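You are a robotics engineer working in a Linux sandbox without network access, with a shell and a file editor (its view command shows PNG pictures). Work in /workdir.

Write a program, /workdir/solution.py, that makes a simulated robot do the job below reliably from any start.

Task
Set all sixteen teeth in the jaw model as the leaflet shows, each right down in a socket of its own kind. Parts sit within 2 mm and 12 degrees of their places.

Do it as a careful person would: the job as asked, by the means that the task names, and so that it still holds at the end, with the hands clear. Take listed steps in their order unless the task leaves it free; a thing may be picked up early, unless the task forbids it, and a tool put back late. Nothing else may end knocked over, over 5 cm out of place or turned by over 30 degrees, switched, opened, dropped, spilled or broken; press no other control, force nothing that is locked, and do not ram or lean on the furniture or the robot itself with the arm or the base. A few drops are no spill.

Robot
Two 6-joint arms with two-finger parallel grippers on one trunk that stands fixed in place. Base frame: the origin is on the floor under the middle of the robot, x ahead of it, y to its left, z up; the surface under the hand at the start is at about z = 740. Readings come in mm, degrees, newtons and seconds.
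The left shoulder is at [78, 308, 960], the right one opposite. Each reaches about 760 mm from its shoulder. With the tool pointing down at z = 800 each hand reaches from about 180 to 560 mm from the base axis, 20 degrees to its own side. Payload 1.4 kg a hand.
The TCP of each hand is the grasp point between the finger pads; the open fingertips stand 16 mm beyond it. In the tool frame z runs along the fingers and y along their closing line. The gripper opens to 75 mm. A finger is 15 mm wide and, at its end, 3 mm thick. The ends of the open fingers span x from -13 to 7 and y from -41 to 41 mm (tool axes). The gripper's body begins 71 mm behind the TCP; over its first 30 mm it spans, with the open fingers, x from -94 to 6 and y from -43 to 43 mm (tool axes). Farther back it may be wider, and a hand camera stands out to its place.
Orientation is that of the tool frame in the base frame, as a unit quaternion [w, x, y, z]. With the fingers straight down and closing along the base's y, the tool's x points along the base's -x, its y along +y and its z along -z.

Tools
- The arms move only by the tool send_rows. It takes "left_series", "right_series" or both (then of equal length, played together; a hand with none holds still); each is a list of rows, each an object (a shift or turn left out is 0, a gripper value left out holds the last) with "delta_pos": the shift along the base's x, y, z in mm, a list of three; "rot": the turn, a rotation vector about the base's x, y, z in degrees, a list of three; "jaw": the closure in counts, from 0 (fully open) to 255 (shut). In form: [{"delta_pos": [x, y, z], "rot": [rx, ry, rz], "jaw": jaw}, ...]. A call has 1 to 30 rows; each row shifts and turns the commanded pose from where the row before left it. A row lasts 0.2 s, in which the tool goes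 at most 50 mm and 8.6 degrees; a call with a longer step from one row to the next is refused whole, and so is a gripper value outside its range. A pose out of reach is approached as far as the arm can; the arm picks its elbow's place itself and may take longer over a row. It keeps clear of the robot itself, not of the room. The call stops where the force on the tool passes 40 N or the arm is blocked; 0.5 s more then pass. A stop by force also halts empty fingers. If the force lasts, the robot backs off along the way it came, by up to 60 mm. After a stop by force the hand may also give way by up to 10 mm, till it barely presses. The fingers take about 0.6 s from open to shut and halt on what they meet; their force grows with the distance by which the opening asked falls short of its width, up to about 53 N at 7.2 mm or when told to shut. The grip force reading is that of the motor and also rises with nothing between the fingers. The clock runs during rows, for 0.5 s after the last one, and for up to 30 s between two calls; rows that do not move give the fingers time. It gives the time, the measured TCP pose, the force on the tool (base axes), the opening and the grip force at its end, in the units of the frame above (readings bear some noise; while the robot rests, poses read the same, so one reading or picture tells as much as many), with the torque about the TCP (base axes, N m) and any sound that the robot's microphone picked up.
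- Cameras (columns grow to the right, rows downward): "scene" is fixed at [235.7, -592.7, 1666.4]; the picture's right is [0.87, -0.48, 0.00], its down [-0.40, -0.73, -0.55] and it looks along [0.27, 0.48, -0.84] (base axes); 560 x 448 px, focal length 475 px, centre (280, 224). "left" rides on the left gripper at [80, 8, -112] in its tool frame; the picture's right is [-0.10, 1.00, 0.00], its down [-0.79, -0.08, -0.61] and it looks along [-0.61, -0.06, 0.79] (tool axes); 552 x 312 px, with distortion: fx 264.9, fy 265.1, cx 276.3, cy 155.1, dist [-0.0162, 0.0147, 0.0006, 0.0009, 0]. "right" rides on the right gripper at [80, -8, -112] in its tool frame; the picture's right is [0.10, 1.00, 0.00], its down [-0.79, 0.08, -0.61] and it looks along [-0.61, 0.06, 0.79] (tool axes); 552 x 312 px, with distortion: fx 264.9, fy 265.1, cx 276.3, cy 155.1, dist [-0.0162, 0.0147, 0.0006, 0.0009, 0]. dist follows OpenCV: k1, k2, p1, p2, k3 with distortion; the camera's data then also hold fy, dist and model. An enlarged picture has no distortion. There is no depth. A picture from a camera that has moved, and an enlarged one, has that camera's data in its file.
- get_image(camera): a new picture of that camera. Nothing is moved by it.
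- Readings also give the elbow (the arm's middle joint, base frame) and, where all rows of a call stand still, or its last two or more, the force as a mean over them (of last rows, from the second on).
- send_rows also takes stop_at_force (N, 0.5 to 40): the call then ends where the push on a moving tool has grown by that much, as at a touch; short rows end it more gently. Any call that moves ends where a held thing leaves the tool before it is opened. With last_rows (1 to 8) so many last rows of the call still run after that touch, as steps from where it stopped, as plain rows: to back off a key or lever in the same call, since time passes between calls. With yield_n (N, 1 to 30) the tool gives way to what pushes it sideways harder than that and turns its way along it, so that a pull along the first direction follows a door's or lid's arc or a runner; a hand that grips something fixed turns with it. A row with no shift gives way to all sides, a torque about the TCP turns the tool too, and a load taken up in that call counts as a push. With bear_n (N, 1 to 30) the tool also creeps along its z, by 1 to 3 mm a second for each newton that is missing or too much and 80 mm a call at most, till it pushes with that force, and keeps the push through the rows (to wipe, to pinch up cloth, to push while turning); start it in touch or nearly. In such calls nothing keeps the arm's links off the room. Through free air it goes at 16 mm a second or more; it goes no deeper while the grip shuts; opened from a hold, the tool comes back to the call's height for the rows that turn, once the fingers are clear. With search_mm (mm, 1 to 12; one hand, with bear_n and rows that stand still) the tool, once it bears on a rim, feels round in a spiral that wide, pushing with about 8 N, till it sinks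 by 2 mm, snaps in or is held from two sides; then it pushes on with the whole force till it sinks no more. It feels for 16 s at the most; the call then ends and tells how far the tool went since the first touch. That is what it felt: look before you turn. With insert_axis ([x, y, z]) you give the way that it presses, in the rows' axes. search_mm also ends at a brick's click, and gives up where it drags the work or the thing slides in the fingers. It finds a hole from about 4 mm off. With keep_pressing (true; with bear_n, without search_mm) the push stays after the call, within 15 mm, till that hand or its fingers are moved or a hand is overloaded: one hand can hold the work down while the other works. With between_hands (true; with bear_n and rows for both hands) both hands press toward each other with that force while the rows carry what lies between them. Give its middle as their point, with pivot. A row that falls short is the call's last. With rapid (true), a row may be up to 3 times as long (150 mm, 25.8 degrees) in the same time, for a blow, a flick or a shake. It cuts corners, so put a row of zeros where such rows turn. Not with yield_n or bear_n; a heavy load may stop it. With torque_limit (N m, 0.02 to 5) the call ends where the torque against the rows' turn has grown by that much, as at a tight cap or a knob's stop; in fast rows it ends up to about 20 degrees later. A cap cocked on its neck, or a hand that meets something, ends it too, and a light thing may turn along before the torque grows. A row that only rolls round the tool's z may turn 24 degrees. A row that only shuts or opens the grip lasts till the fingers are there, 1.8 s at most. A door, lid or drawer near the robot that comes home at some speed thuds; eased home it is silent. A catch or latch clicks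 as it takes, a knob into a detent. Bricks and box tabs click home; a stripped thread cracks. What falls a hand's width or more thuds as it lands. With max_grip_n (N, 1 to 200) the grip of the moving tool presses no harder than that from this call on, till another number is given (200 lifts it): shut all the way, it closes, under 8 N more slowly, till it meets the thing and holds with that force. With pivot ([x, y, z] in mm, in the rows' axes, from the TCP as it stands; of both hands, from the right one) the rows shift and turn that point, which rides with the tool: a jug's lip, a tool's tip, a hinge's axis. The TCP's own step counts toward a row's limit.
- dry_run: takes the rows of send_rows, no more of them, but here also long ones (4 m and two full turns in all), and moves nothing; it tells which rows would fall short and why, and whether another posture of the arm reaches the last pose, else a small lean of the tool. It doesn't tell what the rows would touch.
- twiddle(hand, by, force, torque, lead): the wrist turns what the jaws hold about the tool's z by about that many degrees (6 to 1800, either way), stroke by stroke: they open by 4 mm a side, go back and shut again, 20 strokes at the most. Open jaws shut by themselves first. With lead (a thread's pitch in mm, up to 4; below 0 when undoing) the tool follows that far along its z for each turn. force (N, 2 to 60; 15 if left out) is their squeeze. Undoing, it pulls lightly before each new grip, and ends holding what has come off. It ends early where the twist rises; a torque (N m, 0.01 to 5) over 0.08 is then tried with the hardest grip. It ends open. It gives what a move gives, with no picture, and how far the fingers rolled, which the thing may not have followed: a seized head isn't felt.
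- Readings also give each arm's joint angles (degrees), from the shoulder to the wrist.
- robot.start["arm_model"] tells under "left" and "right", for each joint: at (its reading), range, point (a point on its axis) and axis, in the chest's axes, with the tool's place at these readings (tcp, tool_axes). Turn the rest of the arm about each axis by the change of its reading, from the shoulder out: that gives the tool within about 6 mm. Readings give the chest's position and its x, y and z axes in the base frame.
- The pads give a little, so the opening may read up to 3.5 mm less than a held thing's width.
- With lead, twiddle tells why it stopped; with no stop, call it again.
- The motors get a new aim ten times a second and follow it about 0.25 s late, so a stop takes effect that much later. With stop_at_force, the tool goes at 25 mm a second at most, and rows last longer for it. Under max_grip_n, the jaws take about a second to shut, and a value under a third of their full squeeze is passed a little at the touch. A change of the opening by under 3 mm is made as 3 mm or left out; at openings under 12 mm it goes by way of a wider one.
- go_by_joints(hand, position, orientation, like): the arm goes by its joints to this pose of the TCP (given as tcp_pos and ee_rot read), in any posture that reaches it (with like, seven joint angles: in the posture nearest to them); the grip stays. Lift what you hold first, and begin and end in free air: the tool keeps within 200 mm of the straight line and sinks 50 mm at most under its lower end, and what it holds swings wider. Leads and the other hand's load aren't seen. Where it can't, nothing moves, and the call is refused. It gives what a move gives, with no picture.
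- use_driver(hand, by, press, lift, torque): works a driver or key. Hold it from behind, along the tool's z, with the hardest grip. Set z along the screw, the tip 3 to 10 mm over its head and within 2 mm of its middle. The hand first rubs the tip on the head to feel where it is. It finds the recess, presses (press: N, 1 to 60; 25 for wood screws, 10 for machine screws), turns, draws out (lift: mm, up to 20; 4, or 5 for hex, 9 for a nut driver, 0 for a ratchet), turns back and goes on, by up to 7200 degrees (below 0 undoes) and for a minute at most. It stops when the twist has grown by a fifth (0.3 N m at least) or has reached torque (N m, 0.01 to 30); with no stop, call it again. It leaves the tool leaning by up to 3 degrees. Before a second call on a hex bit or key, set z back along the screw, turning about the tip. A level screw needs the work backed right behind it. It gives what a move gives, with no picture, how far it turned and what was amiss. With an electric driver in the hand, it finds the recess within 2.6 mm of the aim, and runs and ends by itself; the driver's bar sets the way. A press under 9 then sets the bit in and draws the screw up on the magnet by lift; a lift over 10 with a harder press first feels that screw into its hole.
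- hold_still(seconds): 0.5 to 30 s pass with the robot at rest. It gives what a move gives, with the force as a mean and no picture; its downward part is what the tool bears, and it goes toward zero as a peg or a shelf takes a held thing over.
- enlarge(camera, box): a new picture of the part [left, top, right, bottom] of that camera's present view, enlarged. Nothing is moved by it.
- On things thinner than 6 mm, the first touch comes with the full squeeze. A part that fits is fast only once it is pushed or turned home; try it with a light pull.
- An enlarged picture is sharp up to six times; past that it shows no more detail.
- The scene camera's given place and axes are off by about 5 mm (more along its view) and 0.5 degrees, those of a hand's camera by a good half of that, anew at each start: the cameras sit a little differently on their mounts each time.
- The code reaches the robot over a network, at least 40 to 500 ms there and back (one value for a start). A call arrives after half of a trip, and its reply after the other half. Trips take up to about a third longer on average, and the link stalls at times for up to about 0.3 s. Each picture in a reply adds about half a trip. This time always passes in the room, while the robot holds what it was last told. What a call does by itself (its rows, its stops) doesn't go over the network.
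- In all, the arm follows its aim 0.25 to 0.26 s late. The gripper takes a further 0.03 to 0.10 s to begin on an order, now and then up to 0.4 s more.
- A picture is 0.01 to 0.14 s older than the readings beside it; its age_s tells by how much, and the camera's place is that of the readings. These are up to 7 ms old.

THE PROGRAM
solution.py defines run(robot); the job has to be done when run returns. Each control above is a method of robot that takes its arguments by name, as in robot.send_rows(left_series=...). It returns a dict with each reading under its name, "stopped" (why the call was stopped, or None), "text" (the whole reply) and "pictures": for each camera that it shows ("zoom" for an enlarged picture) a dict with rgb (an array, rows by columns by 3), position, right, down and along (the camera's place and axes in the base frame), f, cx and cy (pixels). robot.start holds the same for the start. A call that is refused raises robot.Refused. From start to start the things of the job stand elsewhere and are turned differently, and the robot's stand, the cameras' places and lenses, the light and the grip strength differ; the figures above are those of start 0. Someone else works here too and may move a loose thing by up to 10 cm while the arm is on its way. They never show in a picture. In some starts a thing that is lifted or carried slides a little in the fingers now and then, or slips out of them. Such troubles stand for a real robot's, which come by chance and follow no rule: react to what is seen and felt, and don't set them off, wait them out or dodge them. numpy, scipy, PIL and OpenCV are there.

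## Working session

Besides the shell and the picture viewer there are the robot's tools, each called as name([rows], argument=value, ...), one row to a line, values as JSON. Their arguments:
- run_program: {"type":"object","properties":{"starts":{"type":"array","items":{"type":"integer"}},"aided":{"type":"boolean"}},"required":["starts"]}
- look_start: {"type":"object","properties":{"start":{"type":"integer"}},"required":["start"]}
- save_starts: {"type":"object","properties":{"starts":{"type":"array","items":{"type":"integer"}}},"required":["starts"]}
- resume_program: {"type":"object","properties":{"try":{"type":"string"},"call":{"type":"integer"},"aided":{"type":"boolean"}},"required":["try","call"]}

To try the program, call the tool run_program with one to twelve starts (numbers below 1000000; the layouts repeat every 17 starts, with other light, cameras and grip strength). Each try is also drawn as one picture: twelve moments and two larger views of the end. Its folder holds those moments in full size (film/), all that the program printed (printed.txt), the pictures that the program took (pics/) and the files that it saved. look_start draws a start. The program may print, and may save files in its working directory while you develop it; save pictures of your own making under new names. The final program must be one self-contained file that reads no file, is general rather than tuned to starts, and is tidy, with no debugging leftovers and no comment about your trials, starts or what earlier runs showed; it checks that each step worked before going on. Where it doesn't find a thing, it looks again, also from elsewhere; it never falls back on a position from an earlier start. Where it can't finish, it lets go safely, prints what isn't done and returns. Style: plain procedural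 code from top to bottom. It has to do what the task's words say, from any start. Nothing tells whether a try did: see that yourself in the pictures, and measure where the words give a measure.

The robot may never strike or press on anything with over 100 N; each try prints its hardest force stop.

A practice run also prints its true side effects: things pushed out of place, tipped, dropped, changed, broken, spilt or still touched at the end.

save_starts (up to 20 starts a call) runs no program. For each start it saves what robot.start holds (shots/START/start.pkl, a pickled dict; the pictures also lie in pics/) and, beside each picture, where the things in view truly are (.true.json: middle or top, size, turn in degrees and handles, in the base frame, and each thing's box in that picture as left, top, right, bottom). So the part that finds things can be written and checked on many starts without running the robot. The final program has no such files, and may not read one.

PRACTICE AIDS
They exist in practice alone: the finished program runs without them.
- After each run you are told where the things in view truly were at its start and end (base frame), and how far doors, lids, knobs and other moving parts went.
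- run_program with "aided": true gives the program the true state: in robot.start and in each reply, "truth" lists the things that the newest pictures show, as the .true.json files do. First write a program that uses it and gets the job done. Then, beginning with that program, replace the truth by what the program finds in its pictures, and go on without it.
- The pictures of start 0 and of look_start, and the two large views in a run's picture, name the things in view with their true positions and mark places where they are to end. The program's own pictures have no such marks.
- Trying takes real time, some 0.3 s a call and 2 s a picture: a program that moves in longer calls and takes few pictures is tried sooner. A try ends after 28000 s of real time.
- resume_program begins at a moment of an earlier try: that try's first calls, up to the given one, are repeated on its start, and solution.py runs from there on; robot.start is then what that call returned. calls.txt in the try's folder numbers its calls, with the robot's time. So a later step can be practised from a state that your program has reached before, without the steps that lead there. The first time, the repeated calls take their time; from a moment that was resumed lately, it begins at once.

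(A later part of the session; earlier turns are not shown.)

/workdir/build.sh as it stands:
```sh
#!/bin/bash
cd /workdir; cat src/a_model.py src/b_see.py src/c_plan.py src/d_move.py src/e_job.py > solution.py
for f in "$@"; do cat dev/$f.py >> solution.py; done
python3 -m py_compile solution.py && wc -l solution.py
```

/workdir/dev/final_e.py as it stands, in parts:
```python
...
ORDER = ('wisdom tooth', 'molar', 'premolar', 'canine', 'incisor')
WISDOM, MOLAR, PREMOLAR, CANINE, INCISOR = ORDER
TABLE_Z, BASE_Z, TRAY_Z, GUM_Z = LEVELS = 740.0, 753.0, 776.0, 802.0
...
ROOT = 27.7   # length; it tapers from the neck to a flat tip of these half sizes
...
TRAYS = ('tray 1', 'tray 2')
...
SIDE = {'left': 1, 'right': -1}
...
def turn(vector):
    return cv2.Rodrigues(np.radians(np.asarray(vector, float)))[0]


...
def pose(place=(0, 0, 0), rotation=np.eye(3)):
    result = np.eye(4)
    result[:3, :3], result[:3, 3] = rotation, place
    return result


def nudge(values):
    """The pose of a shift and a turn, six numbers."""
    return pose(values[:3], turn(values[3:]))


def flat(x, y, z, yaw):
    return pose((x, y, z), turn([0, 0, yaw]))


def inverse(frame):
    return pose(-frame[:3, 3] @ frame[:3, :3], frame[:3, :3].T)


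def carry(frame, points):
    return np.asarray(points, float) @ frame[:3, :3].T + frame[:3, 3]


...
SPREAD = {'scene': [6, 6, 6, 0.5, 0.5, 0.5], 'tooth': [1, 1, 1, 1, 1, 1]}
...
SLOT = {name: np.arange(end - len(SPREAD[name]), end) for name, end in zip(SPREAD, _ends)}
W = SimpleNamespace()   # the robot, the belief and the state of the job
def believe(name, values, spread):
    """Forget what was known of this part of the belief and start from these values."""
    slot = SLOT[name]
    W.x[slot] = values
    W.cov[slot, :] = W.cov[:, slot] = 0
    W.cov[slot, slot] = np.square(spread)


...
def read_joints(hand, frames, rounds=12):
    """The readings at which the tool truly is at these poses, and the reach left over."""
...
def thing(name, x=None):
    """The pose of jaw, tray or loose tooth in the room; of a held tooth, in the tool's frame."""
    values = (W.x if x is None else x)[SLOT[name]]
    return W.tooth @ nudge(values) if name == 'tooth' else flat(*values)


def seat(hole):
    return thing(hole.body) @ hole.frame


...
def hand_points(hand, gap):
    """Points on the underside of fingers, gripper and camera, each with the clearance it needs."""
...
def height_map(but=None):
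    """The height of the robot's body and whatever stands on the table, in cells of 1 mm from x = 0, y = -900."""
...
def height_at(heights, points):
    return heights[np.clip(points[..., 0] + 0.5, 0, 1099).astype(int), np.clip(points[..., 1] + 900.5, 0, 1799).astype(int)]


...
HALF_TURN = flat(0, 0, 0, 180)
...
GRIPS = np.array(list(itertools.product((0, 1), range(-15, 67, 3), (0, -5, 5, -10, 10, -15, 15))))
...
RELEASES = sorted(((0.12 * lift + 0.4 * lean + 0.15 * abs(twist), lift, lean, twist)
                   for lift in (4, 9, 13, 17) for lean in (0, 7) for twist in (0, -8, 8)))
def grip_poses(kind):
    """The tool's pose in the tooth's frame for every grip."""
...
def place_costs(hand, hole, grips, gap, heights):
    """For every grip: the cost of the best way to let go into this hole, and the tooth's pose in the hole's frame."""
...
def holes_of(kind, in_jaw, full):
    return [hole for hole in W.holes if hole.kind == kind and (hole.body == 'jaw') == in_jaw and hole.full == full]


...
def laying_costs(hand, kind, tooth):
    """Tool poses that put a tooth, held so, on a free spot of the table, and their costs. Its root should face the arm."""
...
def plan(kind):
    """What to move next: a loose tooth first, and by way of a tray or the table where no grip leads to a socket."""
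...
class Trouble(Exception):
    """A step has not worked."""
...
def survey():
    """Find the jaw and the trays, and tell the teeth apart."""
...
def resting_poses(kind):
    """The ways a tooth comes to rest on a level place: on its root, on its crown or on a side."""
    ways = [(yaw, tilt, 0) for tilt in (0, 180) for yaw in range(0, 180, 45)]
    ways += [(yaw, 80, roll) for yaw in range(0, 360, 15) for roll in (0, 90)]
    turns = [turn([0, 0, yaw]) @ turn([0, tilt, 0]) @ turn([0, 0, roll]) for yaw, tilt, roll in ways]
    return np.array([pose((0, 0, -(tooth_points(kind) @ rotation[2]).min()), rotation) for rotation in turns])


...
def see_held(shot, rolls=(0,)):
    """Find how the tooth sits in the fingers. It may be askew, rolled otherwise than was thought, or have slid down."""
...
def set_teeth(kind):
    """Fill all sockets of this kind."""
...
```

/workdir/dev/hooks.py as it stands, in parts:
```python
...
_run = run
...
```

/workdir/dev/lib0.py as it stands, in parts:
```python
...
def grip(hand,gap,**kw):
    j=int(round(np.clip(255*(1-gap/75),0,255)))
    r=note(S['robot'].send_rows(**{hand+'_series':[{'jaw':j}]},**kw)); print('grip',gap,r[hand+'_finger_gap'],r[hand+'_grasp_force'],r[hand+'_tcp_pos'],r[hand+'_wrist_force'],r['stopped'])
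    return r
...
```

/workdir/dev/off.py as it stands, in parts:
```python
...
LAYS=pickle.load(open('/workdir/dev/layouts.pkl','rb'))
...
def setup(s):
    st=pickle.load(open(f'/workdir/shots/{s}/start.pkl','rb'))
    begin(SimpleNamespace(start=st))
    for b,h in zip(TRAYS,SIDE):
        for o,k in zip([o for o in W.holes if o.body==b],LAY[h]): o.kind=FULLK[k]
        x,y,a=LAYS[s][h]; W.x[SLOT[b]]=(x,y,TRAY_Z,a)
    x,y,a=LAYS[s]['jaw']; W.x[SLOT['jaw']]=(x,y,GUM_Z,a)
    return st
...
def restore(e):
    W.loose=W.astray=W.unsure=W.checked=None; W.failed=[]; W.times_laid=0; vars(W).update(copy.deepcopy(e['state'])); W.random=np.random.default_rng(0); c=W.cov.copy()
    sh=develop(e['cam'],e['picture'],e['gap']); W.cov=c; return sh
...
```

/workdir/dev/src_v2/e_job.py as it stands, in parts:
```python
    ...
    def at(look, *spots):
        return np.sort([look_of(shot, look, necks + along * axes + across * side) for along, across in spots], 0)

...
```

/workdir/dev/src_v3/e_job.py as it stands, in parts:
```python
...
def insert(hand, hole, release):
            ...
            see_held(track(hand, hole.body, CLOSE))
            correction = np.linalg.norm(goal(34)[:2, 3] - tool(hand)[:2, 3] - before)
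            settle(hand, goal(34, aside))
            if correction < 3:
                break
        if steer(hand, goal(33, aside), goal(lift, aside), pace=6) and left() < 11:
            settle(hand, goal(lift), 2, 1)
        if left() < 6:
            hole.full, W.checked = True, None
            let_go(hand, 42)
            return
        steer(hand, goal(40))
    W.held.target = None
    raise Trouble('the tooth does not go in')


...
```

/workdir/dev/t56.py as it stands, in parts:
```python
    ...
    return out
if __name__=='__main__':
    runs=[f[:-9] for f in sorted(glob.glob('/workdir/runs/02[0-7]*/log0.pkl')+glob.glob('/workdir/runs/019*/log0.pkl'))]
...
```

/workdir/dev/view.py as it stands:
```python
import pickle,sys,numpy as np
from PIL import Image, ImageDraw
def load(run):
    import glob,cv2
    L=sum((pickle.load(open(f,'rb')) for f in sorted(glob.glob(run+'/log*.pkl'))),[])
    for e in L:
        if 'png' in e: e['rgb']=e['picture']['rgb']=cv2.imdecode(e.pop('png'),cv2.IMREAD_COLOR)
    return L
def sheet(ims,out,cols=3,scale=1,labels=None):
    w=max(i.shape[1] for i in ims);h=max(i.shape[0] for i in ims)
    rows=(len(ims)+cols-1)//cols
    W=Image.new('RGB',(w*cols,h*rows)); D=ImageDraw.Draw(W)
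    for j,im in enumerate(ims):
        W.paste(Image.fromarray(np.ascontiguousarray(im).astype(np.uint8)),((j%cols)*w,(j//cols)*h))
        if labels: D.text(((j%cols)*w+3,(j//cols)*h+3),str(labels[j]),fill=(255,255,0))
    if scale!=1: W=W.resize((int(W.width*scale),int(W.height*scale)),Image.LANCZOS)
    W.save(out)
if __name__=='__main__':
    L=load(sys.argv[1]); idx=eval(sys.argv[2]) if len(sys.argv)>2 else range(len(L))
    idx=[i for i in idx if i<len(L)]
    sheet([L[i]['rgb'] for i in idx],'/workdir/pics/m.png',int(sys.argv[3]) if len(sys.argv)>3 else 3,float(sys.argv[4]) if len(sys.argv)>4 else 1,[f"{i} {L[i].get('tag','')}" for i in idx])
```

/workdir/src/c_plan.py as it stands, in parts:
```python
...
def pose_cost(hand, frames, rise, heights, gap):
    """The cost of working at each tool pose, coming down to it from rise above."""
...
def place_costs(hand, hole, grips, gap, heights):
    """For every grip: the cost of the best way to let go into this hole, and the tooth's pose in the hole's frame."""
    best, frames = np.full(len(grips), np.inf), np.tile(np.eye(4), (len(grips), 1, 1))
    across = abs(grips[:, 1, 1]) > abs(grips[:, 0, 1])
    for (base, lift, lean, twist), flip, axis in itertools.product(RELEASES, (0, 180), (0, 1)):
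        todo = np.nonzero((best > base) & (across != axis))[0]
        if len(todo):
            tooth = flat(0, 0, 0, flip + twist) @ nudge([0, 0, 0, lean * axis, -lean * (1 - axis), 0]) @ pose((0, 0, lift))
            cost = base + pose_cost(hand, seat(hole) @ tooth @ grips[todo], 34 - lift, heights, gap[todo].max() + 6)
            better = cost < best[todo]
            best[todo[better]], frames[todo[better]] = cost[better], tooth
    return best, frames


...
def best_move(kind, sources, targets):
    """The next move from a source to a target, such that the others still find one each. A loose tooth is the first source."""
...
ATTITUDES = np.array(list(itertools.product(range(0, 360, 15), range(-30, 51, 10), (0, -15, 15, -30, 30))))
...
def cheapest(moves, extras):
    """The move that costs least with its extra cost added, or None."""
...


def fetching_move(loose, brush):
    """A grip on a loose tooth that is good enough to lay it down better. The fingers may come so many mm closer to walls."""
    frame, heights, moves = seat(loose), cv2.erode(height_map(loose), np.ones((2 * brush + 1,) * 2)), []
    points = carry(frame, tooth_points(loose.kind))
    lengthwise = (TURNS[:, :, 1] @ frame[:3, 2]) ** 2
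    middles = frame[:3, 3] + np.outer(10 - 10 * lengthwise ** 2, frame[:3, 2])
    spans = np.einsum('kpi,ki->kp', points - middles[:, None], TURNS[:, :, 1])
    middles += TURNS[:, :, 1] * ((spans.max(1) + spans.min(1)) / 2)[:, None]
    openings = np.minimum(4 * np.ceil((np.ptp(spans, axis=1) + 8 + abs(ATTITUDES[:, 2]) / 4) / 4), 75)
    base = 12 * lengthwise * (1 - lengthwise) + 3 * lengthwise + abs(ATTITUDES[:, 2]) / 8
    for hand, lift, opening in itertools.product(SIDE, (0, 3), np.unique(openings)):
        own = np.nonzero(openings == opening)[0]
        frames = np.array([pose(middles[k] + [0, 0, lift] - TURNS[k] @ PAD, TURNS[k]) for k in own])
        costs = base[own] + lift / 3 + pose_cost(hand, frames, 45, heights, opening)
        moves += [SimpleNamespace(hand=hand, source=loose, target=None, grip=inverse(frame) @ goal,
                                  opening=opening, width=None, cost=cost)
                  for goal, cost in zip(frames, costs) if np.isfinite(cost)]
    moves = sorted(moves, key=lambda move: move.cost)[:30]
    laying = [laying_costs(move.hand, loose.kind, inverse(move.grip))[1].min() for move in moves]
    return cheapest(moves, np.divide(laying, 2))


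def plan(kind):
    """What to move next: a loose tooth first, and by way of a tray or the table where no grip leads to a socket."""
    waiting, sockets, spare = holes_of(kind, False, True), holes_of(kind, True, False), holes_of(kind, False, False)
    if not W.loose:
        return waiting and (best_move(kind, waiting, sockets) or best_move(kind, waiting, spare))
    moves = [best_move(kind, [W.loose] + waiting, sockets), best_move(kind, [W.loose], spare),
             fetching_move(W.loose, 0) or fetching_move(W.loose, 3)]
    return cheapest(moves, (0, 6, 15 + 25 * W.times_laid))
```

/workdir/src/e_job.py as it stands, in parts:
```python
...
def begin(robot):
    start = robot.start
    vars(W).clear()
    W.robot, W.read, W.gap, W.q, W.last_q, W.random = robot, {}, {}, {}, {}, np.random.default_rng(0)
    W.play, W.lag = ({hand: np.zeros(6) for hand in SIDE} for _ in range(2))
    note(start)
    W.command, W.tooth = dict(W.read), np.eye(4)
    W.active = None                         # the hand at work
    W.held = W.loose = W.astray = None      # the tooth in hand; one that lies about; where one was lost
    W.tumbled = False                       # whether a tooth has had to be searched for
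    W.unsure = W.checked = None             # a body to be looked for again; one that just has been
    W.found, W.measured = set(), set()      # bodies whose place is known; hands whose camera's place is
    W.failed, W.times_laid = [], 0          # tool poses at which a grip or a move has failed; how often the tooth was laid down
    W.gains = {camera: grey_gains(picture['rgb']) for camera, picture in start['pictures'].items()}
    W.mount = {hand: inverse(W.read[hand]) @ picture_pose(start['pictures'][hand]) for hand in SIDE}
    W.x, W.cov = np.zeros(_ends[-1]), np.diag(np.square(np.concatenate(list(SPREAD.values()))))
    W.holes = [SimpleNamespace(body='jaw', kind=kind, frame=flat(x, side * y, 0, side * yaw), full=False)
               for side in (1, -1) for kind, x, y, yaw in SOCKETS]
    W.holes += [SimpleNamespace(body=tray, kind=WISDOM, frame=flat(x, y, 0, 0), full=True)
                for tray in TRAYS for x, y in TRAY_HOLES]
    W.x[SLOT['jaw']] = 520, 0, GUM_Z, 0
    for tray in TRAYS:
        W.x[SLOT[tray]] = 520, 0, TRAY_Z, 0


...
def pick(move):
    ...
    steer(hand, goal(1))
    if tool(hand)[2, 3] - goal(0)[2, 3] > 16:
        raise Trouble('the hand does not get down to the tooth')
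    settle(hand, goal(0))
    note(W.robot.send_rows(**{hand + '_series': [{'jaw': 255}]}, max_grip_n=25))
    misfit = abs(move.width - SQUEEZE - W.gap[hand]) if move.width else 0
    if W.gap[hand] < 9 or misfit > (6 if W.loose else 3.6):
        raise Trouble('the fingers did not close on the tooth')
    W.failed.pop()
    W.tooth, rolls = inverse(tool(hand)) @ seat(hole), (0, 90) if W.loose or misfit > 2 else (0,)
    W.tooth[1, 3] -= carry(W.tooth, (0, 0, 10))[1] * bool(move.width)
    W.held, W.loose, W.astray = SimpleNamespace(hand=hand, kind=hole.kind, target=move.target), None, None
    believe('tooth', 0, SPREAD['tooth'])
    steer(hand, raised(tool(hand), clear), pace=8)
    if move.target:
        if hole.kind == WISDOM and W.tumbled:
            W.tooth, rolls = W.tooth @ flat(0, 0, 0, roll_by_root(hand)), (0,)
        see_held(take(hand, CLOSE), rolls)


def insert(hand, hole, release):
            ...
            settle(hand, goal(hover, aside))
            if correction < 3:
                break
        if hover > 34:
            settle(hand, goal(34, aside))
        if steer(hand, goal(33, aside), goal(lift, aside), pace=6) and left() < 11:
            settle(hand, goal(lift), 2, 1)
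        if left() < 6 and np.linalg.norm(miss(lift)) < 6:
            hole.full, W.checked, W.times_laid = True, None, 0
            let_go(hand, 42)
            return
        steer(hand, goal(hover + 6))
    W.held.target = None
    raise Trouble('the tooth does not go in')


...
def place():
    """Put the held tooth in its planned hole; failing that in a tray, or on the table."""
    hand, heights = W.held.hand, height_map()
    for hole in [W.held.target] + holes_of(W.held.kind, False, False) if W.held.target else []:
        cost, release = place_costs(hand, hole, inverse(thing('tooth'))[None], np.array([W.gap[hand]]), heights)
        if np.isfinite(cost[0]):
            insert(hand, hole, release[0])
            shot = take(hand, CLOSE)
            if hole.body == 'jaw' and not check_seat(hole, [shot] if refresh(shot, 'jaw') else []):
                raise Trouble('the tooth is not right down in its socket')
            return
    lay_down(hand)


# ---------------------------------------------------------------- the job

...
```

run_program(starts=[10214,577215])

```text
start 10214: the program ran to its end; ended at 195 s after 128 calls; force stops 0; side effects: none; picture: runs/044_start10214/film.png
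truly, at the start (base frame, mm): incisor tooth middle [432.0, -387.0, 776.0], turned -124.0 degrees; incisor tooth middle [548.0, 217.0, 776.0], turned -83.0 degrees; incisor tooth middle [620.0, 167.0, 776.0], turned -83.0 degrees; incisor tooth middle [519.0, -376.0, 776.0], turned -124.0 degrees; canine tooth middle [607.0, 282.0, 778.0], turned -83.0 degrees; canine tooth middle [399.0, -435.0, 778.0], turned -124.0 degrees; premolar tooth middle [555.0, 160.0, 774.0], turned -83.0 degrees; premolar tooth middle [486.0, -424.0, 774.0], turned -124.0 degrees; premolar tooth middle [627.0, 110.0, 774.0], turned -83.0 degrees; molar tooth middle [541.0, 275.0, 773.0], turned -83.0 degrees; molar tooth middle [454.0, -472.0, 773.0], turned -124.0 degrees; molar tooth middle [464.0, -339.0, 773.0], turned -124.0 degrees; molar tooth middle [613.0, 225.0, 773.0], turned -83.0 degrees; wisdom tooth middle [551.0, -328.0, 772.0], turned -124.0 degrees; wisdom tooth middle [561.0, 102.0, 772.0], turned -83.0 degrees; yellow filler cap middle [476.0, 600.0, 748.0], turned -12.0 degrees
truly, at the end (base frame, mm): incisor tooth middle [432.0, -387.0, 776.0], turned -124.0 degrees; incisor tooth middle [548.0, 217.0, 776.0], turned -83.0 degrees; incisor tooth middle [620.0, 167.0, 776.0], turned -83.0 degrees; incisor tooth middle [519.0, -376.0, 776.0], turned -124.0 degrees; canine tooth middle [607.0, 283.0, 778.0], turned -83.0 degrees; canine tooth middle [399.0, -435.0, 778.0], turned -124.0 degrees; premolar tooth middle [555.0, 160.0, 774.0], turned -83.0 degrees; premolar tooth middle [497.0, -291.0, 774.0], turned -124.0 degrees; premolar tooth middle [486.0, -424.0, 774.0], turned -124.0 degrees; premolar tooth middle [627.0, 110.0, 774.0], turned -83.0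 degrees; molar tooth middle [541.0, 275.0, 773.0], turned -83.0 degrees; molar tooth middle [454.0, -472.0, 773.0], turned -124.0 degrees; molar tooth middle [464.0, -339.0, 773.0], turned -124.0 degrees; molar tooth middle [613.0, 225.0, 773.0], turned -83.0 degrees; wisdom tooth middle [551.0, -329.0, 772.0], turned -124.0 degrees; wisdom tooth middle [633.0, -207.0, 798.0], turned -25.0 degrees
Stopped: enough
Not set: 1 x wisdom tooth, 4 x molar, 4 x premolar, 2 x canine, 4 x incisor

start 577215: the program ran to its end; ended at 240 s after 141 calls; force stops 0; side effects: none; picture: runs/044_start577215/film.png
truly, at the start (base frame, mm): incisor tooth middle [432.0, -387.0, 776.0], turned -124.0 degrees; incisor tooth middle [548.0, 217.0, 776.0], turned -83.0 degrees; incisor tooth middle [620.0, 167.0, 776.0], turned -83.0 degrees; incisor tooth middle [519.0, -376.0, 776.0], turned -124.0 degrees; canine tooth middle [607.0, 282.0, 778.0], turned -83.0 degrees; canine tooth middle [399.0, -435.0, 778.0], turned -124.0 degrees; premolar tooth middle [555.0, 160.0, 774.0], turned -83.0 degrees; premolar tooth middle [497.0, -291.0, 774.0], turned -124.0 degrees; premolar tooth middle [486.0, -424.0, 774.0], turned -124.0 degrees; premolar tooth middle [627.0, 110.0, 774.0], turned -83.0 degrees; molar tooth middle [541.0, 275.0, 773.0], turned -83.0 degrees; molar tooth middle [454.0, -472.0, 773.0], turned -124.0 degrees; molar tooth middle [464.0, -339.0, 773.0], turned -124.0 degrees; molar tooth middle [613.0, 225.0, 773.0], turned -83.0 degrees; wisdom tooth middle [551.0, -328.0, 772.0], turned -124.0 degrees; wisdom tooth middle [561.0, 102.0, 772.0], turned -83.0 degrees
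truly, at the end (base frame, mm): incisor tooth middle [432.0, -387.0, 776.0], turned -124.0 degrees; incisor tooth middle [548.0, 217.0, 776.0], turned -83.0 degrees; incisor tooth middle [620.0, 167.0, 776.0], turned -83.0 degrees; incisor tooth middle [519.0, -376.0, 776.0], turned -124.0 degrees; canine tooth middle [607.0, 282.0, 778.0], turned -83.0 degrees; canine tooth middle [399.0, -435.0, 778.0], turned -124.0 degrees; premolar tooth middle [555.0, 160.0, 774.0], turned -83.0 degrees; premolar tooth middle [497.0, -291.0, 774.0], turned -124.0 degrees; premolar tooth middle [486.0, -424.0, 774.0], turned -124.0 degrees; premolar tooth middle [627.0, 110.0, 774.0], turned -83.0 degrees; molar tooth middle [639.0, -19.0, 799.0], turned 1.0 degrees; molar tooth middle [602.0, -193.0, 799.0], turned 155.0 degrees; molar tooth middle [464.0, -339.0, 773.0], turned -124.0 degrees; molar tooth middle [613.0, 225.0, 773.0], turned -83.0 degrees; wisdom tooth middle [633.0, -206.0, 798.0], turned 155.0 degrees; wisdom tooth middle [673.0, -18.0, 798.0], turned 1.0 degrees
Stopped: enough
Not set: 2 x molar, 4 x premolar, 2 x canine, 4 x incisor
```

```bash
cd /workdir && ./build.sh; for s in 10214 577215; do echo == $s; grep -E "^PICK|PLACE|INSERT|TROUBLE|^END" runs/044_start$s/trace.txt | cut -c1-700; done
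```

```text
1526 solution.py
== 10214
PICK call 39 t 74.9 right tray 1#19:wis -> jaw#15:wis grip rot [-100.84  100.84   41.77] open 37 cost 2.7 seat [558.39 100.16 776.01] axis [0. 0. 1.] -> [ 627.33 -210.67  802.03]
  PLACE cost [0.59] at [0. 0. 4.] rot [0. 0. 0.] gap 25.7
  INSERT [0.4s call 61] jaw#15:wis
PICK call 62 t 109.1 right tray 2#28:wis -> jaw#7:wis grip rot [168.04  -0.   -64.51] open 37 cost 4.0 seat [ 542.66 -332.2   775.97] axis [0. 0. 1.] -> [666.71 -21.83 802.03]
  PLACE cost [inf] at [0. 0. 0.] rot [0. 0. 0.] gap 25.7
  PLACE cost [inf] at [0. 0. 0.] rot [0. 0. 0.] gap 25.7
  PLACE cost [0.49] at [0. 0. 4.] rot [0. 0. 0.] gap 25.7
  INSERT [0.4s call 82] tray 2#28:wis
PICK call 83 t 136.0 right tray 2#28:wis -> jaw#7:wis grip rot [168.04  -0.   -64.51] open 37 cost 4.0 seat [ 541.65 -332.32  776.  ] axis [0. 0. 1.] -> [666.29 -22.46 802.01]
  PLACE cost [inf] at [0. 0. 0.] rot [0. 0. 0.] gap 25.7
  PLACE cost [inf] at [0. 0. 0.] rot [0. 0. 0.] gap 25.7
  PLACE cost [0.48] at [0. 0. 4.] rot [0. 0. 0.] gap 25.7
  INSERT [0.3s call 104] tray 2#28:wis
PICK call 105 t 161.7 right tray 2#28:wis -> jaw#7:wis grip rot [168.04  -0.   -64.51] open 37 cost 4.0 seat [ 541.39 -332.46  776.01] axis [0. 0. 1.] -> [666.14 -22.61 802.02]
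  PLACE cost [inf] at [0. 0. 0.] rot [0. 0. 0.] gap 25.7
  PLACE cost [inf] at [0. 0. 0.] rot [0. 0. 0.] gap 25.7
  PLACE cost [0.48] at [0. 0. 4.] rot [0. 0. 0.] gap 25.7
  INSERT [0.3s call 125] tray 2#28:wis
END 194.7 {'scene': [0.0, 0.0, 0.0, 0.0, 0.0, 0.0], 'tooth': [-0.5, -0.1, 0.7, -0.3, 1.5, -0.0], 'jaw': [488.0, -82.5, 802.0, -12.4], 'tray 1': [578.4, 187.7, 776.0, -83.9], 'tray 2': [464.9, -385.9, 776.0, -124.3], 'left joints': [-0.3, 0.1, 0.9, 0.6, -1.0, -1.8], 'left base': [1.5, -0.7, 1.5, 0.1, -0.1, -0.0], 'left camera': [-0.2, -1.0, 2.8, 0.1, -0.0, -0.0], 'right joints': [-0.5, 0.7, 0.0, 2.4, -0.6, -0.7], 'right base': [7.1, 0.2, 1.6, 0.1, -0.4, 0.0], 'right camera': [0.6, -3.1, 1.4, 0.1, -0.3, 0.0], 'left stretch': [0.5, -0.1, -0.1, 0.6, 0.1, 0.3, -1.4, 0.2, 0.1], 'right stretch': [1.9, 1.1, 0.2, 1.7, 0.8, -0.7, -0.7, -2.8, -0.9]}
== 577215
PICK call 36 t 68.2 right tray 1#20:wis -> jaw#15:wis grip rot [173.87  -0.   -46.59] open 37 cost 0.6 seat [ 537.96 -331.83  775.99] axis [0. 0. 1.] -> [ 620.72 -209.36  802.03]
  PLACE cost [0.55] at [0. 0. 4.] rot [  0.  -0. 180.] gap 25.9
  INSERT [0.5s call 67] jaw#15:wis
PICK call 68 t 113.3 left tray 2#27:wis -> jaw#7:wis grip rot [  0. 135.   0.] open 37 cost 6.1 seat [551.27 101.22 775.98] axis [0. 0. 1.] -> [661.19 -20.98 802.04]
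  PLACE cost [12.74] at [-2.05  0.29 16.87] rot [-0.49 -6.99 -7.99] gap 25.9
  INSERT [0.4s call 91] jaw#7:wis
PICK call 92 t 150.6 right tray 1#23:mol -> jaw#14:mol grip rot [176.07  -0.   -37.42] open 41 cost 0.5 seat [ 438.94 -475.12  776.  ] axis [0. 0. 1.] -> [ 589.97 -194.91  802.04]
  PLACE cost [0.5] at [0. 0. 4.] rot [  0.  -0. 180.] gap 29.8
  INSERT [0.4s call 115] jaw#14:mol
PICK call 116 t 188.8 left tray 2#24:mol -> jaw#6:mol grip rot [  0. 129.   0.] open 41 cost 1.5 seat [530.1  273.16 776.  ] axis [0. 0. 1.] -> [627.25 -21.96 802.  ]
  PLACE cost [0.82] at [0. 0. 4.] rot [0. 0. 0.] gap 29.8
  INSERT [0.3s call 138] jaw#6:mol
END 239.9 {'scene': [0.0, 0.0, 0.0, 0.0, 0.0, 0.0], 'tooth': [0.1, 0.0, 1.2, 1.0, -1.7, 0.0], 'jaw': [483.0, -82.7, 802.0, -12.3], 'tray 1': [460.0, -386.5, 776.0, -124.3], 'tray 2': [571.9, 188.9, 776.0, -83.7], 'left joints': [-0.2, 0.2, 0.8, 0.7, -1.0, -1.6], 'left base': [-0.2, 1.0, 0.1, 0.2, -0.3, 0.0], 'left camera': [-0.5, -0.7, -5.8, 0.2, 0.1, 0.0], 'right joints': [-0.4, 0.4, 0.4, 2.0, -0.8, -0.6], 'right base': [3.5, -0.3, 0.5, 0.2, -0.4, -0.0], 'right camera': [-1.1, 3.5, -2.0, 0.1, -0.1, 0.1], 'left stretch': [1.9, 0.4, -1.0, 0.2, 0.8, -0.8, -2.2, 0.4, -0.7], 'right stretch': [0.2, -0.6, -1.2, 1.9, -0.5, -0.1, -2.7, -1.8, -2.3]}
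```

```bash
cd /workdir && cat > dev/t91.py <<'EOF'
exec(open('/workdir/dev/off.py').read())
L=load('runs/044_start10214')
print([(i,e['tag'],e['call']) for i,e in enumerate(L)][22:32])
e=[e for e in L if e['tag']=='pick'][1]; sh=restore(e); hole=W.held.target; hand='right'
nom=thing('tooth'); see_held(sh); act=thing('tooth')
grips=grip_poses(WISDOM); k=np.abs(grips[:,:3,:3]-inverse(nom)[:3,:3]).sum((1,2)).argmin(); k2=np.abs((HALF_TURN@grips)[:,:3,:3]-inverse(nom)[:3,:3]).sum((1,2)).argmin(); print(GRIPS[k],GRIPS[k2])
H=height_map()
for name,g in (('plan',grips[k2]),('at pick',inverse(nom)),('seen',inverse(act))):
    print(name, place_costs(hand,hole,g[None],np.array([26.]),H)[0], g[:3,3])
    for (base,lift,lean,twist) in RELEASES:
      if twist==0 or lift==17:
        best=None
        for flip in (0,180):
            tooth=flat(0,0,0,flip+twist)@nudge([0,0,0,0,-lean,0])@pose((0,0,lift))
            f=(seat(hole)@tooth@g)[None]; read,spare=read_joints(hand,f,5)
            P=hand_points(hand,32); at=carry(f[0],P[:,:3]); room=at[:,2]-P[:,3]-height_at(H,at); j=room.argmin()
            r=(round(spare[0],1),read[0].round(),round(room[j],1),P[j,:3].round(),carry(inverse(thing('jaw')),at[j]).round())
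            if best is None or r[0]>best[0]: best=r
        print('   ',lift,lean,twist,*best)
EOF
python3 dev/t91.py
```

```text
[(22, 'pick', 50), (23, 'track', 52), (24, 'track', 54), (25, 'place', 62), (26, 'track', 65), (27, 'track', 67), (28, 'pick', 73), (29, 'track', 75), (30, 'track', 77), (31, 'place', 83)]
[ 1 42 15] [ 0 42  0]
plan [3.57] [-6.99  0.   19.07]
    4 0 0 -17.0 [ 29.  81.  14.  44. 109.  22.] 5.0 [ 7. 16. 16.] [156. 112.   6.]
    9 0 0 -17.7 [ 29.  81.  14.  44. 109.  22.] 10.0 [ 7. 16. 16.] [156. 112.  12.]
    13 0 0 -18.3 [ 29.  80.  14.  45. 109.  22.] 14.0 [ 7. 16. 16.] [156. 112.  16.]
    17 0 0 -19.0 [ 29.  80.  14.  45. 109.  22.] 18.0 [ 7. 16. 16.] [156. 112.  20.]
    17 0 -8 -28.5 [ 30.  80.  14.  48. 114.  30.] 18.0 [ 7. 16. 16.] [158. 112.  20.]
    17 0 8 -12.1 [ 28.  80.  14.  43. 103.  15.] 18.0 [ 7. 16. 16.] [154. 111.  20.]
    4 7 0 14.4 [ 30.  70.  41.  21. 112.  21.] 4.8 [ 7. 16. 16.] [155. 112.   6.]
    9 7 0 14.3 [ 30.  69.  41.  22. 112.  21.] 9.8 [ 7. 16. 16.] [155. 111.  11.]
    13 7 0 14.2 [ 30.  69.  41.  22. 112.  21.] 13.7 [ 7. 16. 16.] [154. 111.  15.]
    17 7 0 14.0 [ 30.  69.  40.  23. 112.  21.] 17.7 [ 7. 16. 16.] [154. 111.  19.]
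    17 7 -8 -2.0 [ 31.  81.  14.  40. 118.  28.] 17.7 [ 7. 16. 16.] [156. 112.  19.]
    17 7 8 23.4 [ 28.  65.  48.  17. 105.  14.] 17.7 [ 7. 16. 16.] [152. 110.  19.]
at pick [inf] [ 6.74  0.05 17.72]
    4 0 0 -16.9 [ 29.  81.  14.  44. 108.  23.] 3.5 [  7. -19.  16.] [164.  78.   5.]
    9 0 0 -17.7 [ 29.  81.  14.  44. 108.  23.] 8.5 [  7. -19.  16.] [164.  78.  10.]
    13 0 0 -18.3 [ 29.  81.  14.  44. 108.  23.] 12.5 [  7. -19.  16.] [164.  78.  14.]
    17 0 0 -18.9 [ 29.  80.  14.  45. 108.  23.] 16.5 [  7. -19.  16.] [164.  78.  18.]
    17 0 -8 -28.2 [ 29.  80.  14.  48. 114.  30.] 16.5 [  7. -19.  16.] [161.  77.  18.]
    17 0 8 -12.3 [ 27.  80.  14.  43. 103.  15.] 16.5 [  7. -19.  16.] [166.  78.  18.]
    4 7 0 -45.1 [ 28.  80.  14.  51. 105.  24.] 3.6 [  7. -19.  16.] [164.  78.   5.]
    9 7 0 -46.5 [ 28.  80.  14.  52. 105.  24.] 8.6 [  7. -19.  16.] [165.  78.  10.]
    13 7 0 -47.6 [ 27.  80.  14.  52. 105.  24.] 12.6 [  7. -19.  16.] [166.  78.  14.]
    17 7 0 -48.7 [ 27.  79.  14.  52. 105.  24.] 16.5 [  7. -19.  16.] [166.  78.  18.]
    17 7 -8 -55.7 [ 28.  79.  14.  55. 110.  32.] 16.5 [  7. -19.  16.] [163.  78.  18.]
    17 7 8 -43.7 [ 27.  79.  14.  51. 101.  16.] 16.5 [  7. -19.  16.] [168.  79.  18.]
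seen [inf] [ 7.06  0.09 17.04]
    4 0 0 -18.6 [ 28.  81.  14.  44. 108.  23.] 2.5 [  7. -19.  16.] [163.  78.   4.]
    9 0 0 -19.4 [ 28.  81.  14.  45. 108.  23.] 7.5 [  7. -19.  16.] [163.  78.   9.]
    13 0 0 -20.0 [ 28.  80.  14.  45. 108.  23.] 11.5 [  7. -19.  16.] [163.  78.  13.]
    17 0 0 -20.6 [ 28.  80.  14.  46. 108.  23.] 15.5 [  7. -19.  16.] [163.  78.  17.]
    17 0 -8 -29.3 [ 29.  80.  14.  48. 113.  31.] 15.5 [  7. -19.  16.] [161.  78.  17.]
    17 0 8 -14.5 [ 27.  80.  14.  44. 102.  16.] 15.5 [  7. -19.  16.] [166.  78.  17.]
    4 7 0 -46.9 [ 27.  80.  14.  52. 104.  24.] 2.7 [  7. -19.  16.] [164.  78.   4.]
    9 7 0 -48.2 [ 27.  80.  14.  52. 104.  24.] 7.7 [  7. -19.  16.] [164.  78.   9.]
    13 7 0 -49.3 [ 27.  80.  14.  53. 104.  24.] 11.7 [  7. -19.  16.] [165.  78.  13.]
    17 7 0 -50.4 [ 27.  79.  14.  53. 104.  24.] 15.6 [  7. -19.  16.] [165.  78.  17.]
    17 7 -8 -56.9 [ 28.  79.  14.  55. 109.  32.] 15.6 [  7. -19.  16.] [163.  78.  17.]
    17 7 8 -45.9 [ 27.  79.  14.  51. 100.  16.] 15.6 [  7. -19.  16.] [168.  79.  17.]
```

```bash
cd /workdir && cp -r src dev/src_e && python3 - <<'EOF'
p='src/c_plan.py'; s=open(p).read()
old=s[s.index("    across = abs(grips[:, 1, 1])"):s.index("            cost = base + pose_cost(hand, seat(hole) @ tooth")]
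new='''    bearings = 90 * np.round(np.degrees(np.arctan2(-grips[:, 0, 1], grips[:, 1, 1])) / 90) % 360
    for (base, lift, lean, twist), flip, bearing in itertools.product(RELEASES, (0, 180), np.unique(bearings)):
        todo = np.nonzero((best > base) & (bearings == bearing))[0]
        if len(todo):
            closing_line = turn([0, 0, bearing])[:, 1]
            tooth = flat(0, 0, 0, flip + twist) @ pose(rotation=turn(-lean * closing_line)) @ pose((0, 0, lift))
'''
s=s.replace(old,new); open(p,'w').write(s)
p='src/e_job.py'; s=open(p).read()
s=s.replace('''    W.failed.pop()
    W.tooth, rolls''','''    W.tooth, rolls''')
s=s.replace('''    W.held, W.loose, W.astray = SimpleNamespace(hand=hand, kind=hole.kind, target=move.target), None, None
''','''    W.held = SimpleNamespace(hand=hand, kind=hole.kind, target=move.target, gripped_at=W.failed.pop())
    W.loose = W.astray = None
''')
s=s.replace('''                raise Trouble('the tooth is not right down in its socket')
            return
''','''                raise Trouble('the tooth is not right down in its socket')
            return
        if hole is W.held.target:
            print(f'{hole.kind}: it has to be gripped anew')
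            W.failed.append(W.held.gripped_at)
''')
open(p,'w').write(s)
EOF
./build.sh; nproc; cat > dev/t92.py <<'EOF'
exec(open('/workdir/dev/off.py').read())
for s in range(17):
    j=flat(LAYS[s]['jaw'][0],LAYS[s]['jaw'][1],0,LAYS[s]['jaw'][2])
    print(s,np.round(LAYS[s]['jaw']),'robot in jaw',inverse(j)[:2,3].round(),*[(np.append(carry(inverse(j),(*LAYS[s][h][:2],0))[:2],LAYS[s][h][2]-LAYS[s]['jaw'][2])).round() for h in SIDE])
EOF
python3 dev/t92.py
```

```text
1530 solution.py
2
0 [509. -57.  -8.] robot in jaw [-512.  -14.] [ 49. 301. -83.] [ -46. -310.  -66.]
1 [494.  -4.  -4.] robot in jaw [-493.  -30.] [ -43.  294. -117.] [   5. -324.  -80.]
2 [538.  23.   5.] robot in jaw [-538.   24.] [ 29. 304. -84.] [ -63. -293.  -84.]
3 [ 470. -125.  -14.] robot in jaw [-487.    7.] [ 43. 305. -58.] [ -20. -278. -102.]
4 [494. -53.  -5.] robot in jaw [-497.   10.] [ -9. 275. -87.] [  61. -317.  -80.]
5 [494.  64.   3.] robot in jaw [-497.  -38.] [ 85. 298. -66.] [  12. -339.  -84.]
6 [504.  69.   5.] robot in jaw [-508.  -25.] [ -25.  288. -118.] [ -12. -295.  -95.]
7 [486. 113.  14.] robot in jaw [-499.    4.] [ 60. 331. -54.] [ -83. -277. -102.]
8 [495. -63.  -9.] robot in jaw [-499.  -15.] [-59. 303. -93.] [ -92. -278.  -92.]
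9 [495.  87.   9.] robot in jaw [-503.   -9.] [ 103.  294. -106.] [ -69. -280. -118.]
10 [516. -59.  -5.] robot in jaw [-519.   14.] [ 15. 327. -80.] [  18. -275. -117.]
11 [488. 107.  12.] robot in jaw [-499.   -4.] [-16. 315. -54.] [ -69. -275.  -78.]
12 [500.  -5.   1.] robot in jaw [-500.   14.] [ 50. 264. -95.] [ -36. -279. -106.]
13 [498. 120.  13.] robot in jaw [-512.   -5.] [  63.  312. -101.] [ -34. -302. -109.]
14 [490. -81. -12.] robot in jaw [-496.  -22.] [ 35. 287. -71.] [  48. -297. -112.]
15 [510.  18.  -3.] robot in jaw [-508.  -45.] [   8.  276. -100.] [  82. -318. -100.]
16 [512 -61  -6] robot in jaw [-516.    7.] [ -25.  305. -121.] [ -55. -305. -114.]
```

```bash
cd /workdir && cat > dev/mc.py <<'EOF'
exec(open('/workdir/dev/off.py').read())
import glob,ast
cv2.setNumThreads(1)
ENDS=[]
for f in sorted(glob.glob('/workdir/runs/0[2-4]*/trace.txt')):
    for l in open(f):
        if l.startswith('END'):
            d=ast.literal_eval(l[l.index('{'):])
            if len(d.get('left stretch',[]))==9 and any(d['left stretch']) and any(d['right stretch']) and f<'/workdir/runs/045': ENDS.append(d)
def layout(seed):
    rng=np.random.default_rng(seed); setup(0)
    yaw=rng.uniform(-15,15); r=np.array([-rng.triangular(480,497,545),rng.uniform(-45,35),0]); j=-turn([0,0,yaw])@r
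    W.x[SLOT['jaw']]=j[0],j[1],GUM_Z,yaw
    for b,side in zip(TRAYS,(1,-1)):
        p=carry(thing('jaw'),(rng.uniform(-95,105),side*rng.uniform(268,340),0)); W.x[SLOT[b]]=p[0],p[1],TRAY_Z,yaw-90+rng.uniform(-35,35)
    d=ENDS[rng.integers(len(ENDS))]
    for k in d:
        if k.split()[0] in SIDE: W.x[SLOT[k]]=d[k]
    return rng
def simulate(seed,kinds):
    rng=layout(seed); out=[]
    for kind in kinds:
        n=0
        while holes_of(kind,True,False):
            n+=1
            if n>10: return out+['LOOP']
            m=plan(kind)
            if not m: return out+['NONE']
            at=seat(m.source)@m.grip; m.source.full=False; W.loose=None
            g=m.grip@nudge(rng.normal(0,[0.8,0.2,0.8,0.7,1.5,0.7]))
            tag=f"{m.hand[0]}{m.cost:.0f}"
            for hole in [m.target]+holes_of(kind,False,False) if m.target else []:
                c,_=place_costs(m.hand,hole,g[None],np.array([m.width-1.4]),height_map())
                if np.isfinite(c[0]): hole.full=True; tag+=f"/{c[0]:.0f}"+('' if hole.body=='jaw' else 'T'); W.times_laid=0; break
                if hole is m.target: W.failed.append(at); tag+='!'
            else:
                f,c=laying_costs(m.hand,kind,inverse(g))
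                if np.isinf(c.min()): return out+[tag,'NOLAY']
                t=f[c.argmin()]@inverse(g); P=resting_poses(kind)[8:]
                k=np.argmax(P[:,:3,2]@(turn([0,0,rng.normal(0,15)])@t[:3,2])+0.01*rng.random(len(P)))
                W.tooth=pose((*t[:2,3],TABLE_Z))@P[k]; believe('tooth',0,SPREAD['tooth']); W.times_laid+=1
                W.loose=SimpleNamespace(body='tooth',kind=kind,frame=np.eye(4),full=True,root=ROOT,walls=[]); tag+='L'
            out.append(tag)
        out.append('|')
    return out
if __name__=='__main__':
    for seed in eval(sys.argv[1]):
        o=simulate(seed,ORDER[:int(sys.argv[2])]); print(seed,W.x[SLOT['jaw']][[0,1,3]].round(),' '.join(o),flush=True)
EOF
export OMP_NUM_THREADS=1 OPENBLAS_NUM_THREADS=1
(timeout 550 python3 dev/mc.py "range(0,60)" 5 > /tmp/mc0.txt 2>&1 &  timeout 550 python3 dev/mc.py "range(60,300)" 1 > /tmp/mc1.txt 2>&1; wait); wc -l /tmp/mc?.txt; cat /tmp/mc?.txt | grep -E "!|T|NONE|LOOP|Error" | cut -c1-170 | head -50
```

```text
   50 /tmp/mc0.txt
  240 /tmp/mc1.txt
  290 total
9 [489.  93.  11.] l1/1 NONE
28 [520.  80.  11.] l1/1 r5/2T r5/7 | l1/0 r6/1 l1/1 r7/3 | l1/0 r5/1 l0/0 r8/2 | l1/1 r4/2 | l1/1 l1/1 r4/2 r4/2 |
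37 [505.  94.   6.] l1/0 r21!/3T r29!/2T r37/10 | l1/0 r4/2 l1/0 r1/1 | l0/0 r2/1 l1/0 r3/0 | l1/0 r1/0 | l1/1 r1/1 l1/0 r4/2 |
76 [533.  76.   9.] l1/2 r23!/2T r31/31 |
141 [532. 111.   7.] l5/2 l9!/2T l17/5 |
159 [499.  98.   9.] l1/1 r44/21T l3/1 |
183 [515. 114.  14.] l2/1 r4/1T l6/4 |
197 [510.  99.  13.] l1/0 r12/5T l5/4 |
233 [505. -72. -12.] r1/1 l8!/2T r10/2 |
```

```bash
cd /workdir && python3 - <<'EOF'
p='src/c_plan.py'; s=open(p).read()
old=s[s.index("def plan(kind):"):]
new='''def plan(kind):
    """What to move next: a loose tooth first, and by way of a tray or the table where no good grip leads to a socket."""
    sources = [W.loose] * bool(W.loose) + holes_of(kind, False, True)
    direct = sources and best_move(kind, sources, holes_of(kind, True, False))
    if not sources or direct and direct.cost < (6 if W.loose else 18):
        return direct
    source = direct.source if direct else sources[0]
    by_tray = best_move(kind, [source], holes_of(kind, False, False))
    by_table = fetching_move(source, 0) or fetching_move(source, 3)
    return cheapest([direct, by_tray, by_table], (0, 6 + 12 * W.times_shelved, 15 + 25 * W.times_laid))
'''
s=s.replace(old,new); open(p,'w').write(s)
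p='src/e_job.py'; s=open(p).read()
s=s.replace('''    W.failed, W.times_laid = [], 0          # tool poses at which a grip or a move has failed; how often the tooth was laid down
''','''    W.failed = []                           # tool poses at which a grip or a move has failed
    W.times_shelved = W.times_laid = 0      # how often the present tooth has been put in a tray, and on the table
''')
s=s.replace('''            hole.full, W.checked, W.times_laid = True, None, 0
''','''            hole.full, W.checked = True, None
            W.times_shelved, W.times_laid = (0, 0) if hole.body == 'jaw' else (W.times_shelved + 1, W.times_laid)
''')
open(p,'w').write(s)
p='dev/mc.py'; s=open(p).read()
s=s.replace("W.times_laid=0; break","W.times_shelved,W.times_laid=(0,0) if hole.body=='jaw' else (W.times_shelved+1,W.times_laid); break")
open(p,'w').write(s)
p='dev/off.py'; s=open(p).read()
s=s.replace("W.times_laid=0;","W.times_laid=W.times_shelved=0;"); open(p,'w').write(s)
EOF
./build.sh; export OMP_NUM_THREADS=1 OPENBLAS_NUM_THREADS=1
python3 dev/mc.py "[9,28,37,76,141,159,183,197,233]" 1
cat > dev/mc2.py <<'EOF'
import sys; src=open('/workdir/dev/mc.py').read().split("if __name__")[0]; exec(src)
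def layout(seed):
    rng=np.random.default_rng(seed); setup(seed%17); sh=rng.normal(0,[4,3])
    for b in ('jaw',)+TRAYS: W.x[SLOT[b][:2]]+=sh+rng.normal(0,1.5,2)
    d=ENDS[rng.integers(len(ENDS))]
    for k in d:
        if k.split()[0] in SIDE: W.x[SLOT[k]]=d[k]
    return rng
for seed in eval(sys.argv[1]): print(seed%17,' '.join(simulate(seed,ORDER[:int(sys.argv[2])])),flush=True)
EOF
(timeout 500 python3 dev/mc2.py "range(17*14)" 1 > /tmp/mc0.txt 2>&1 &  timeout 500 python3 dev/mc.py "range(300,600)" 1 > /tmp/mc1.txt 2>&1; wait); wc -l /tmp/mc?.txt; cat /tmp/mc?.txt | grep -E "!|T|L|NONE|LOOP|Error" | cut -c1-170 | head -40; for s in 0 2 10 14 15; do grep "^$s " /tmp/mc0.txt | cut -d' ' -f3 | tr '\n' ' '; echo; done
```

```text
1534 solution.py
9 [489.  93.  11.] l1/1 r0L l5/1 |
28 [520.  80.  11.] l1/1 r5/2T r5/7 |
37 [505.  94.   6.] l1/0 r0L r3/0T r21!/3T r29/9 |
76 [533.  76.   9.] l1/2 r0L r3/1T r23/8 |
141 [532. 111.   7.] l5/2 l9!/2T l17/5 |
159 [499.  98.   9.] l1/1 r0L r5/3 |
183 [515. 114.  14.] l2/1 r4/1T l6/4 |
197 [510.  99.  13.] l1/0 r12/5T l5/4 |
233 [505. -72. -12.] r1/1 l8!/2T r10/2 |
  238 /tmp/mc0.txt
  300 /tmp/mc1.txt
  538 total
305 [510.  67.   6.] l1/1 r5/2T l8/5 |
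318 [510.  93.  14.] l2/1 r3/1T l6/4 |
338 [527.  77.   8.] l1/1 r0L r3/1T r0L l5/21 |
363 [512. 127.  14.] l2/1 r0L l3/2 |
417 [493.  99.  14.] l2/0 r9L l5/1 |
437 [516. -56.  -8.] r1/1 l13!/2T r0L r14/7 |
469 [536.  29.   0.] l3/1 r10!/2T r0L r5/2 |
486 [526. 127.   9.] l4/4 l7/1T l1/0 |
531 [521.  98.  10.] l1/0 r0L l6/2 |
544 [525. -33.  -5.] r3/1 l7!/2T l7/3 |
559 [513.  67.  10.] l1/1 r17!/2T r0L l5/25 |
568 [523.  98.   8.] l1/1 r0L l6/1 |
584 [496. 108.  13.] l1/1 r5/2T l4/1 |
l4/2 l6/5 l4/2 r4/1 l7/13 l7/17 l6/18 l6/5 l4/6 l6/5 l6/5 l5/4 r4/1 l6/6 
r6/1 r6/1 r6/1 r6/2 r6/1 r6/1 r6/1 r6/2 r4/1 r6/1 r6/2 r6/1 r5/2 r5/2 
l6/5 l8/5 l8/17 l7/5 l7/7 l7/5 l6/6 l7/4 l7/11 l7/4 l7/4 l8/5 l7/5 l6/5 
r4/3 l6/4 l5/4 r4/4 r4/4 r4/4 r4/4 r3/2 r5/4 l7/5 r4/5 r4/4 r5/4 r6/5 
r6/2 r6/2 r6/2 r6/5 r4/2 r6/2 r6/5 r7/2 r4/3 r5/2 r6/5 r6/2 r5/5 r6/2 
```

```bash
cd /workdir && python3 - <<'EOF'
p='src/c_plan.py'; s=open(p).read()
s=s.replace("3 * lengthwise + abs(ATTITUDES[:, 2]) / 8\n","3 * lengthwise + abs(ATTITUDES[:, 2]) / 8 + np.ptp(spans, axis=1) / 20\n")
s=s.replace("(0, 6 + 12 * W.times_shelved, 15 + 25 * W.times_laid)","(0, 6 + 12 * W.times_shelved, 14 + 25 * W.times_laid)")
open(p,'w').write(s)
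EOF
cat > dev/e23.py <<'EOF'

def experiment(robot):
    """Both wisdom teeth by way of the table."""
    global plan, work
    inner = plan
    def plan(kind):
        m = inner(kind)
        return m if W.loose or W.times_laid else fetching_move(m.source, 0)
    def work():
        survey(); set_teeth(WISDOM)
    _run(robot)
EOF
./build.sh hooks e23
```

```text
1639 solution.py
```

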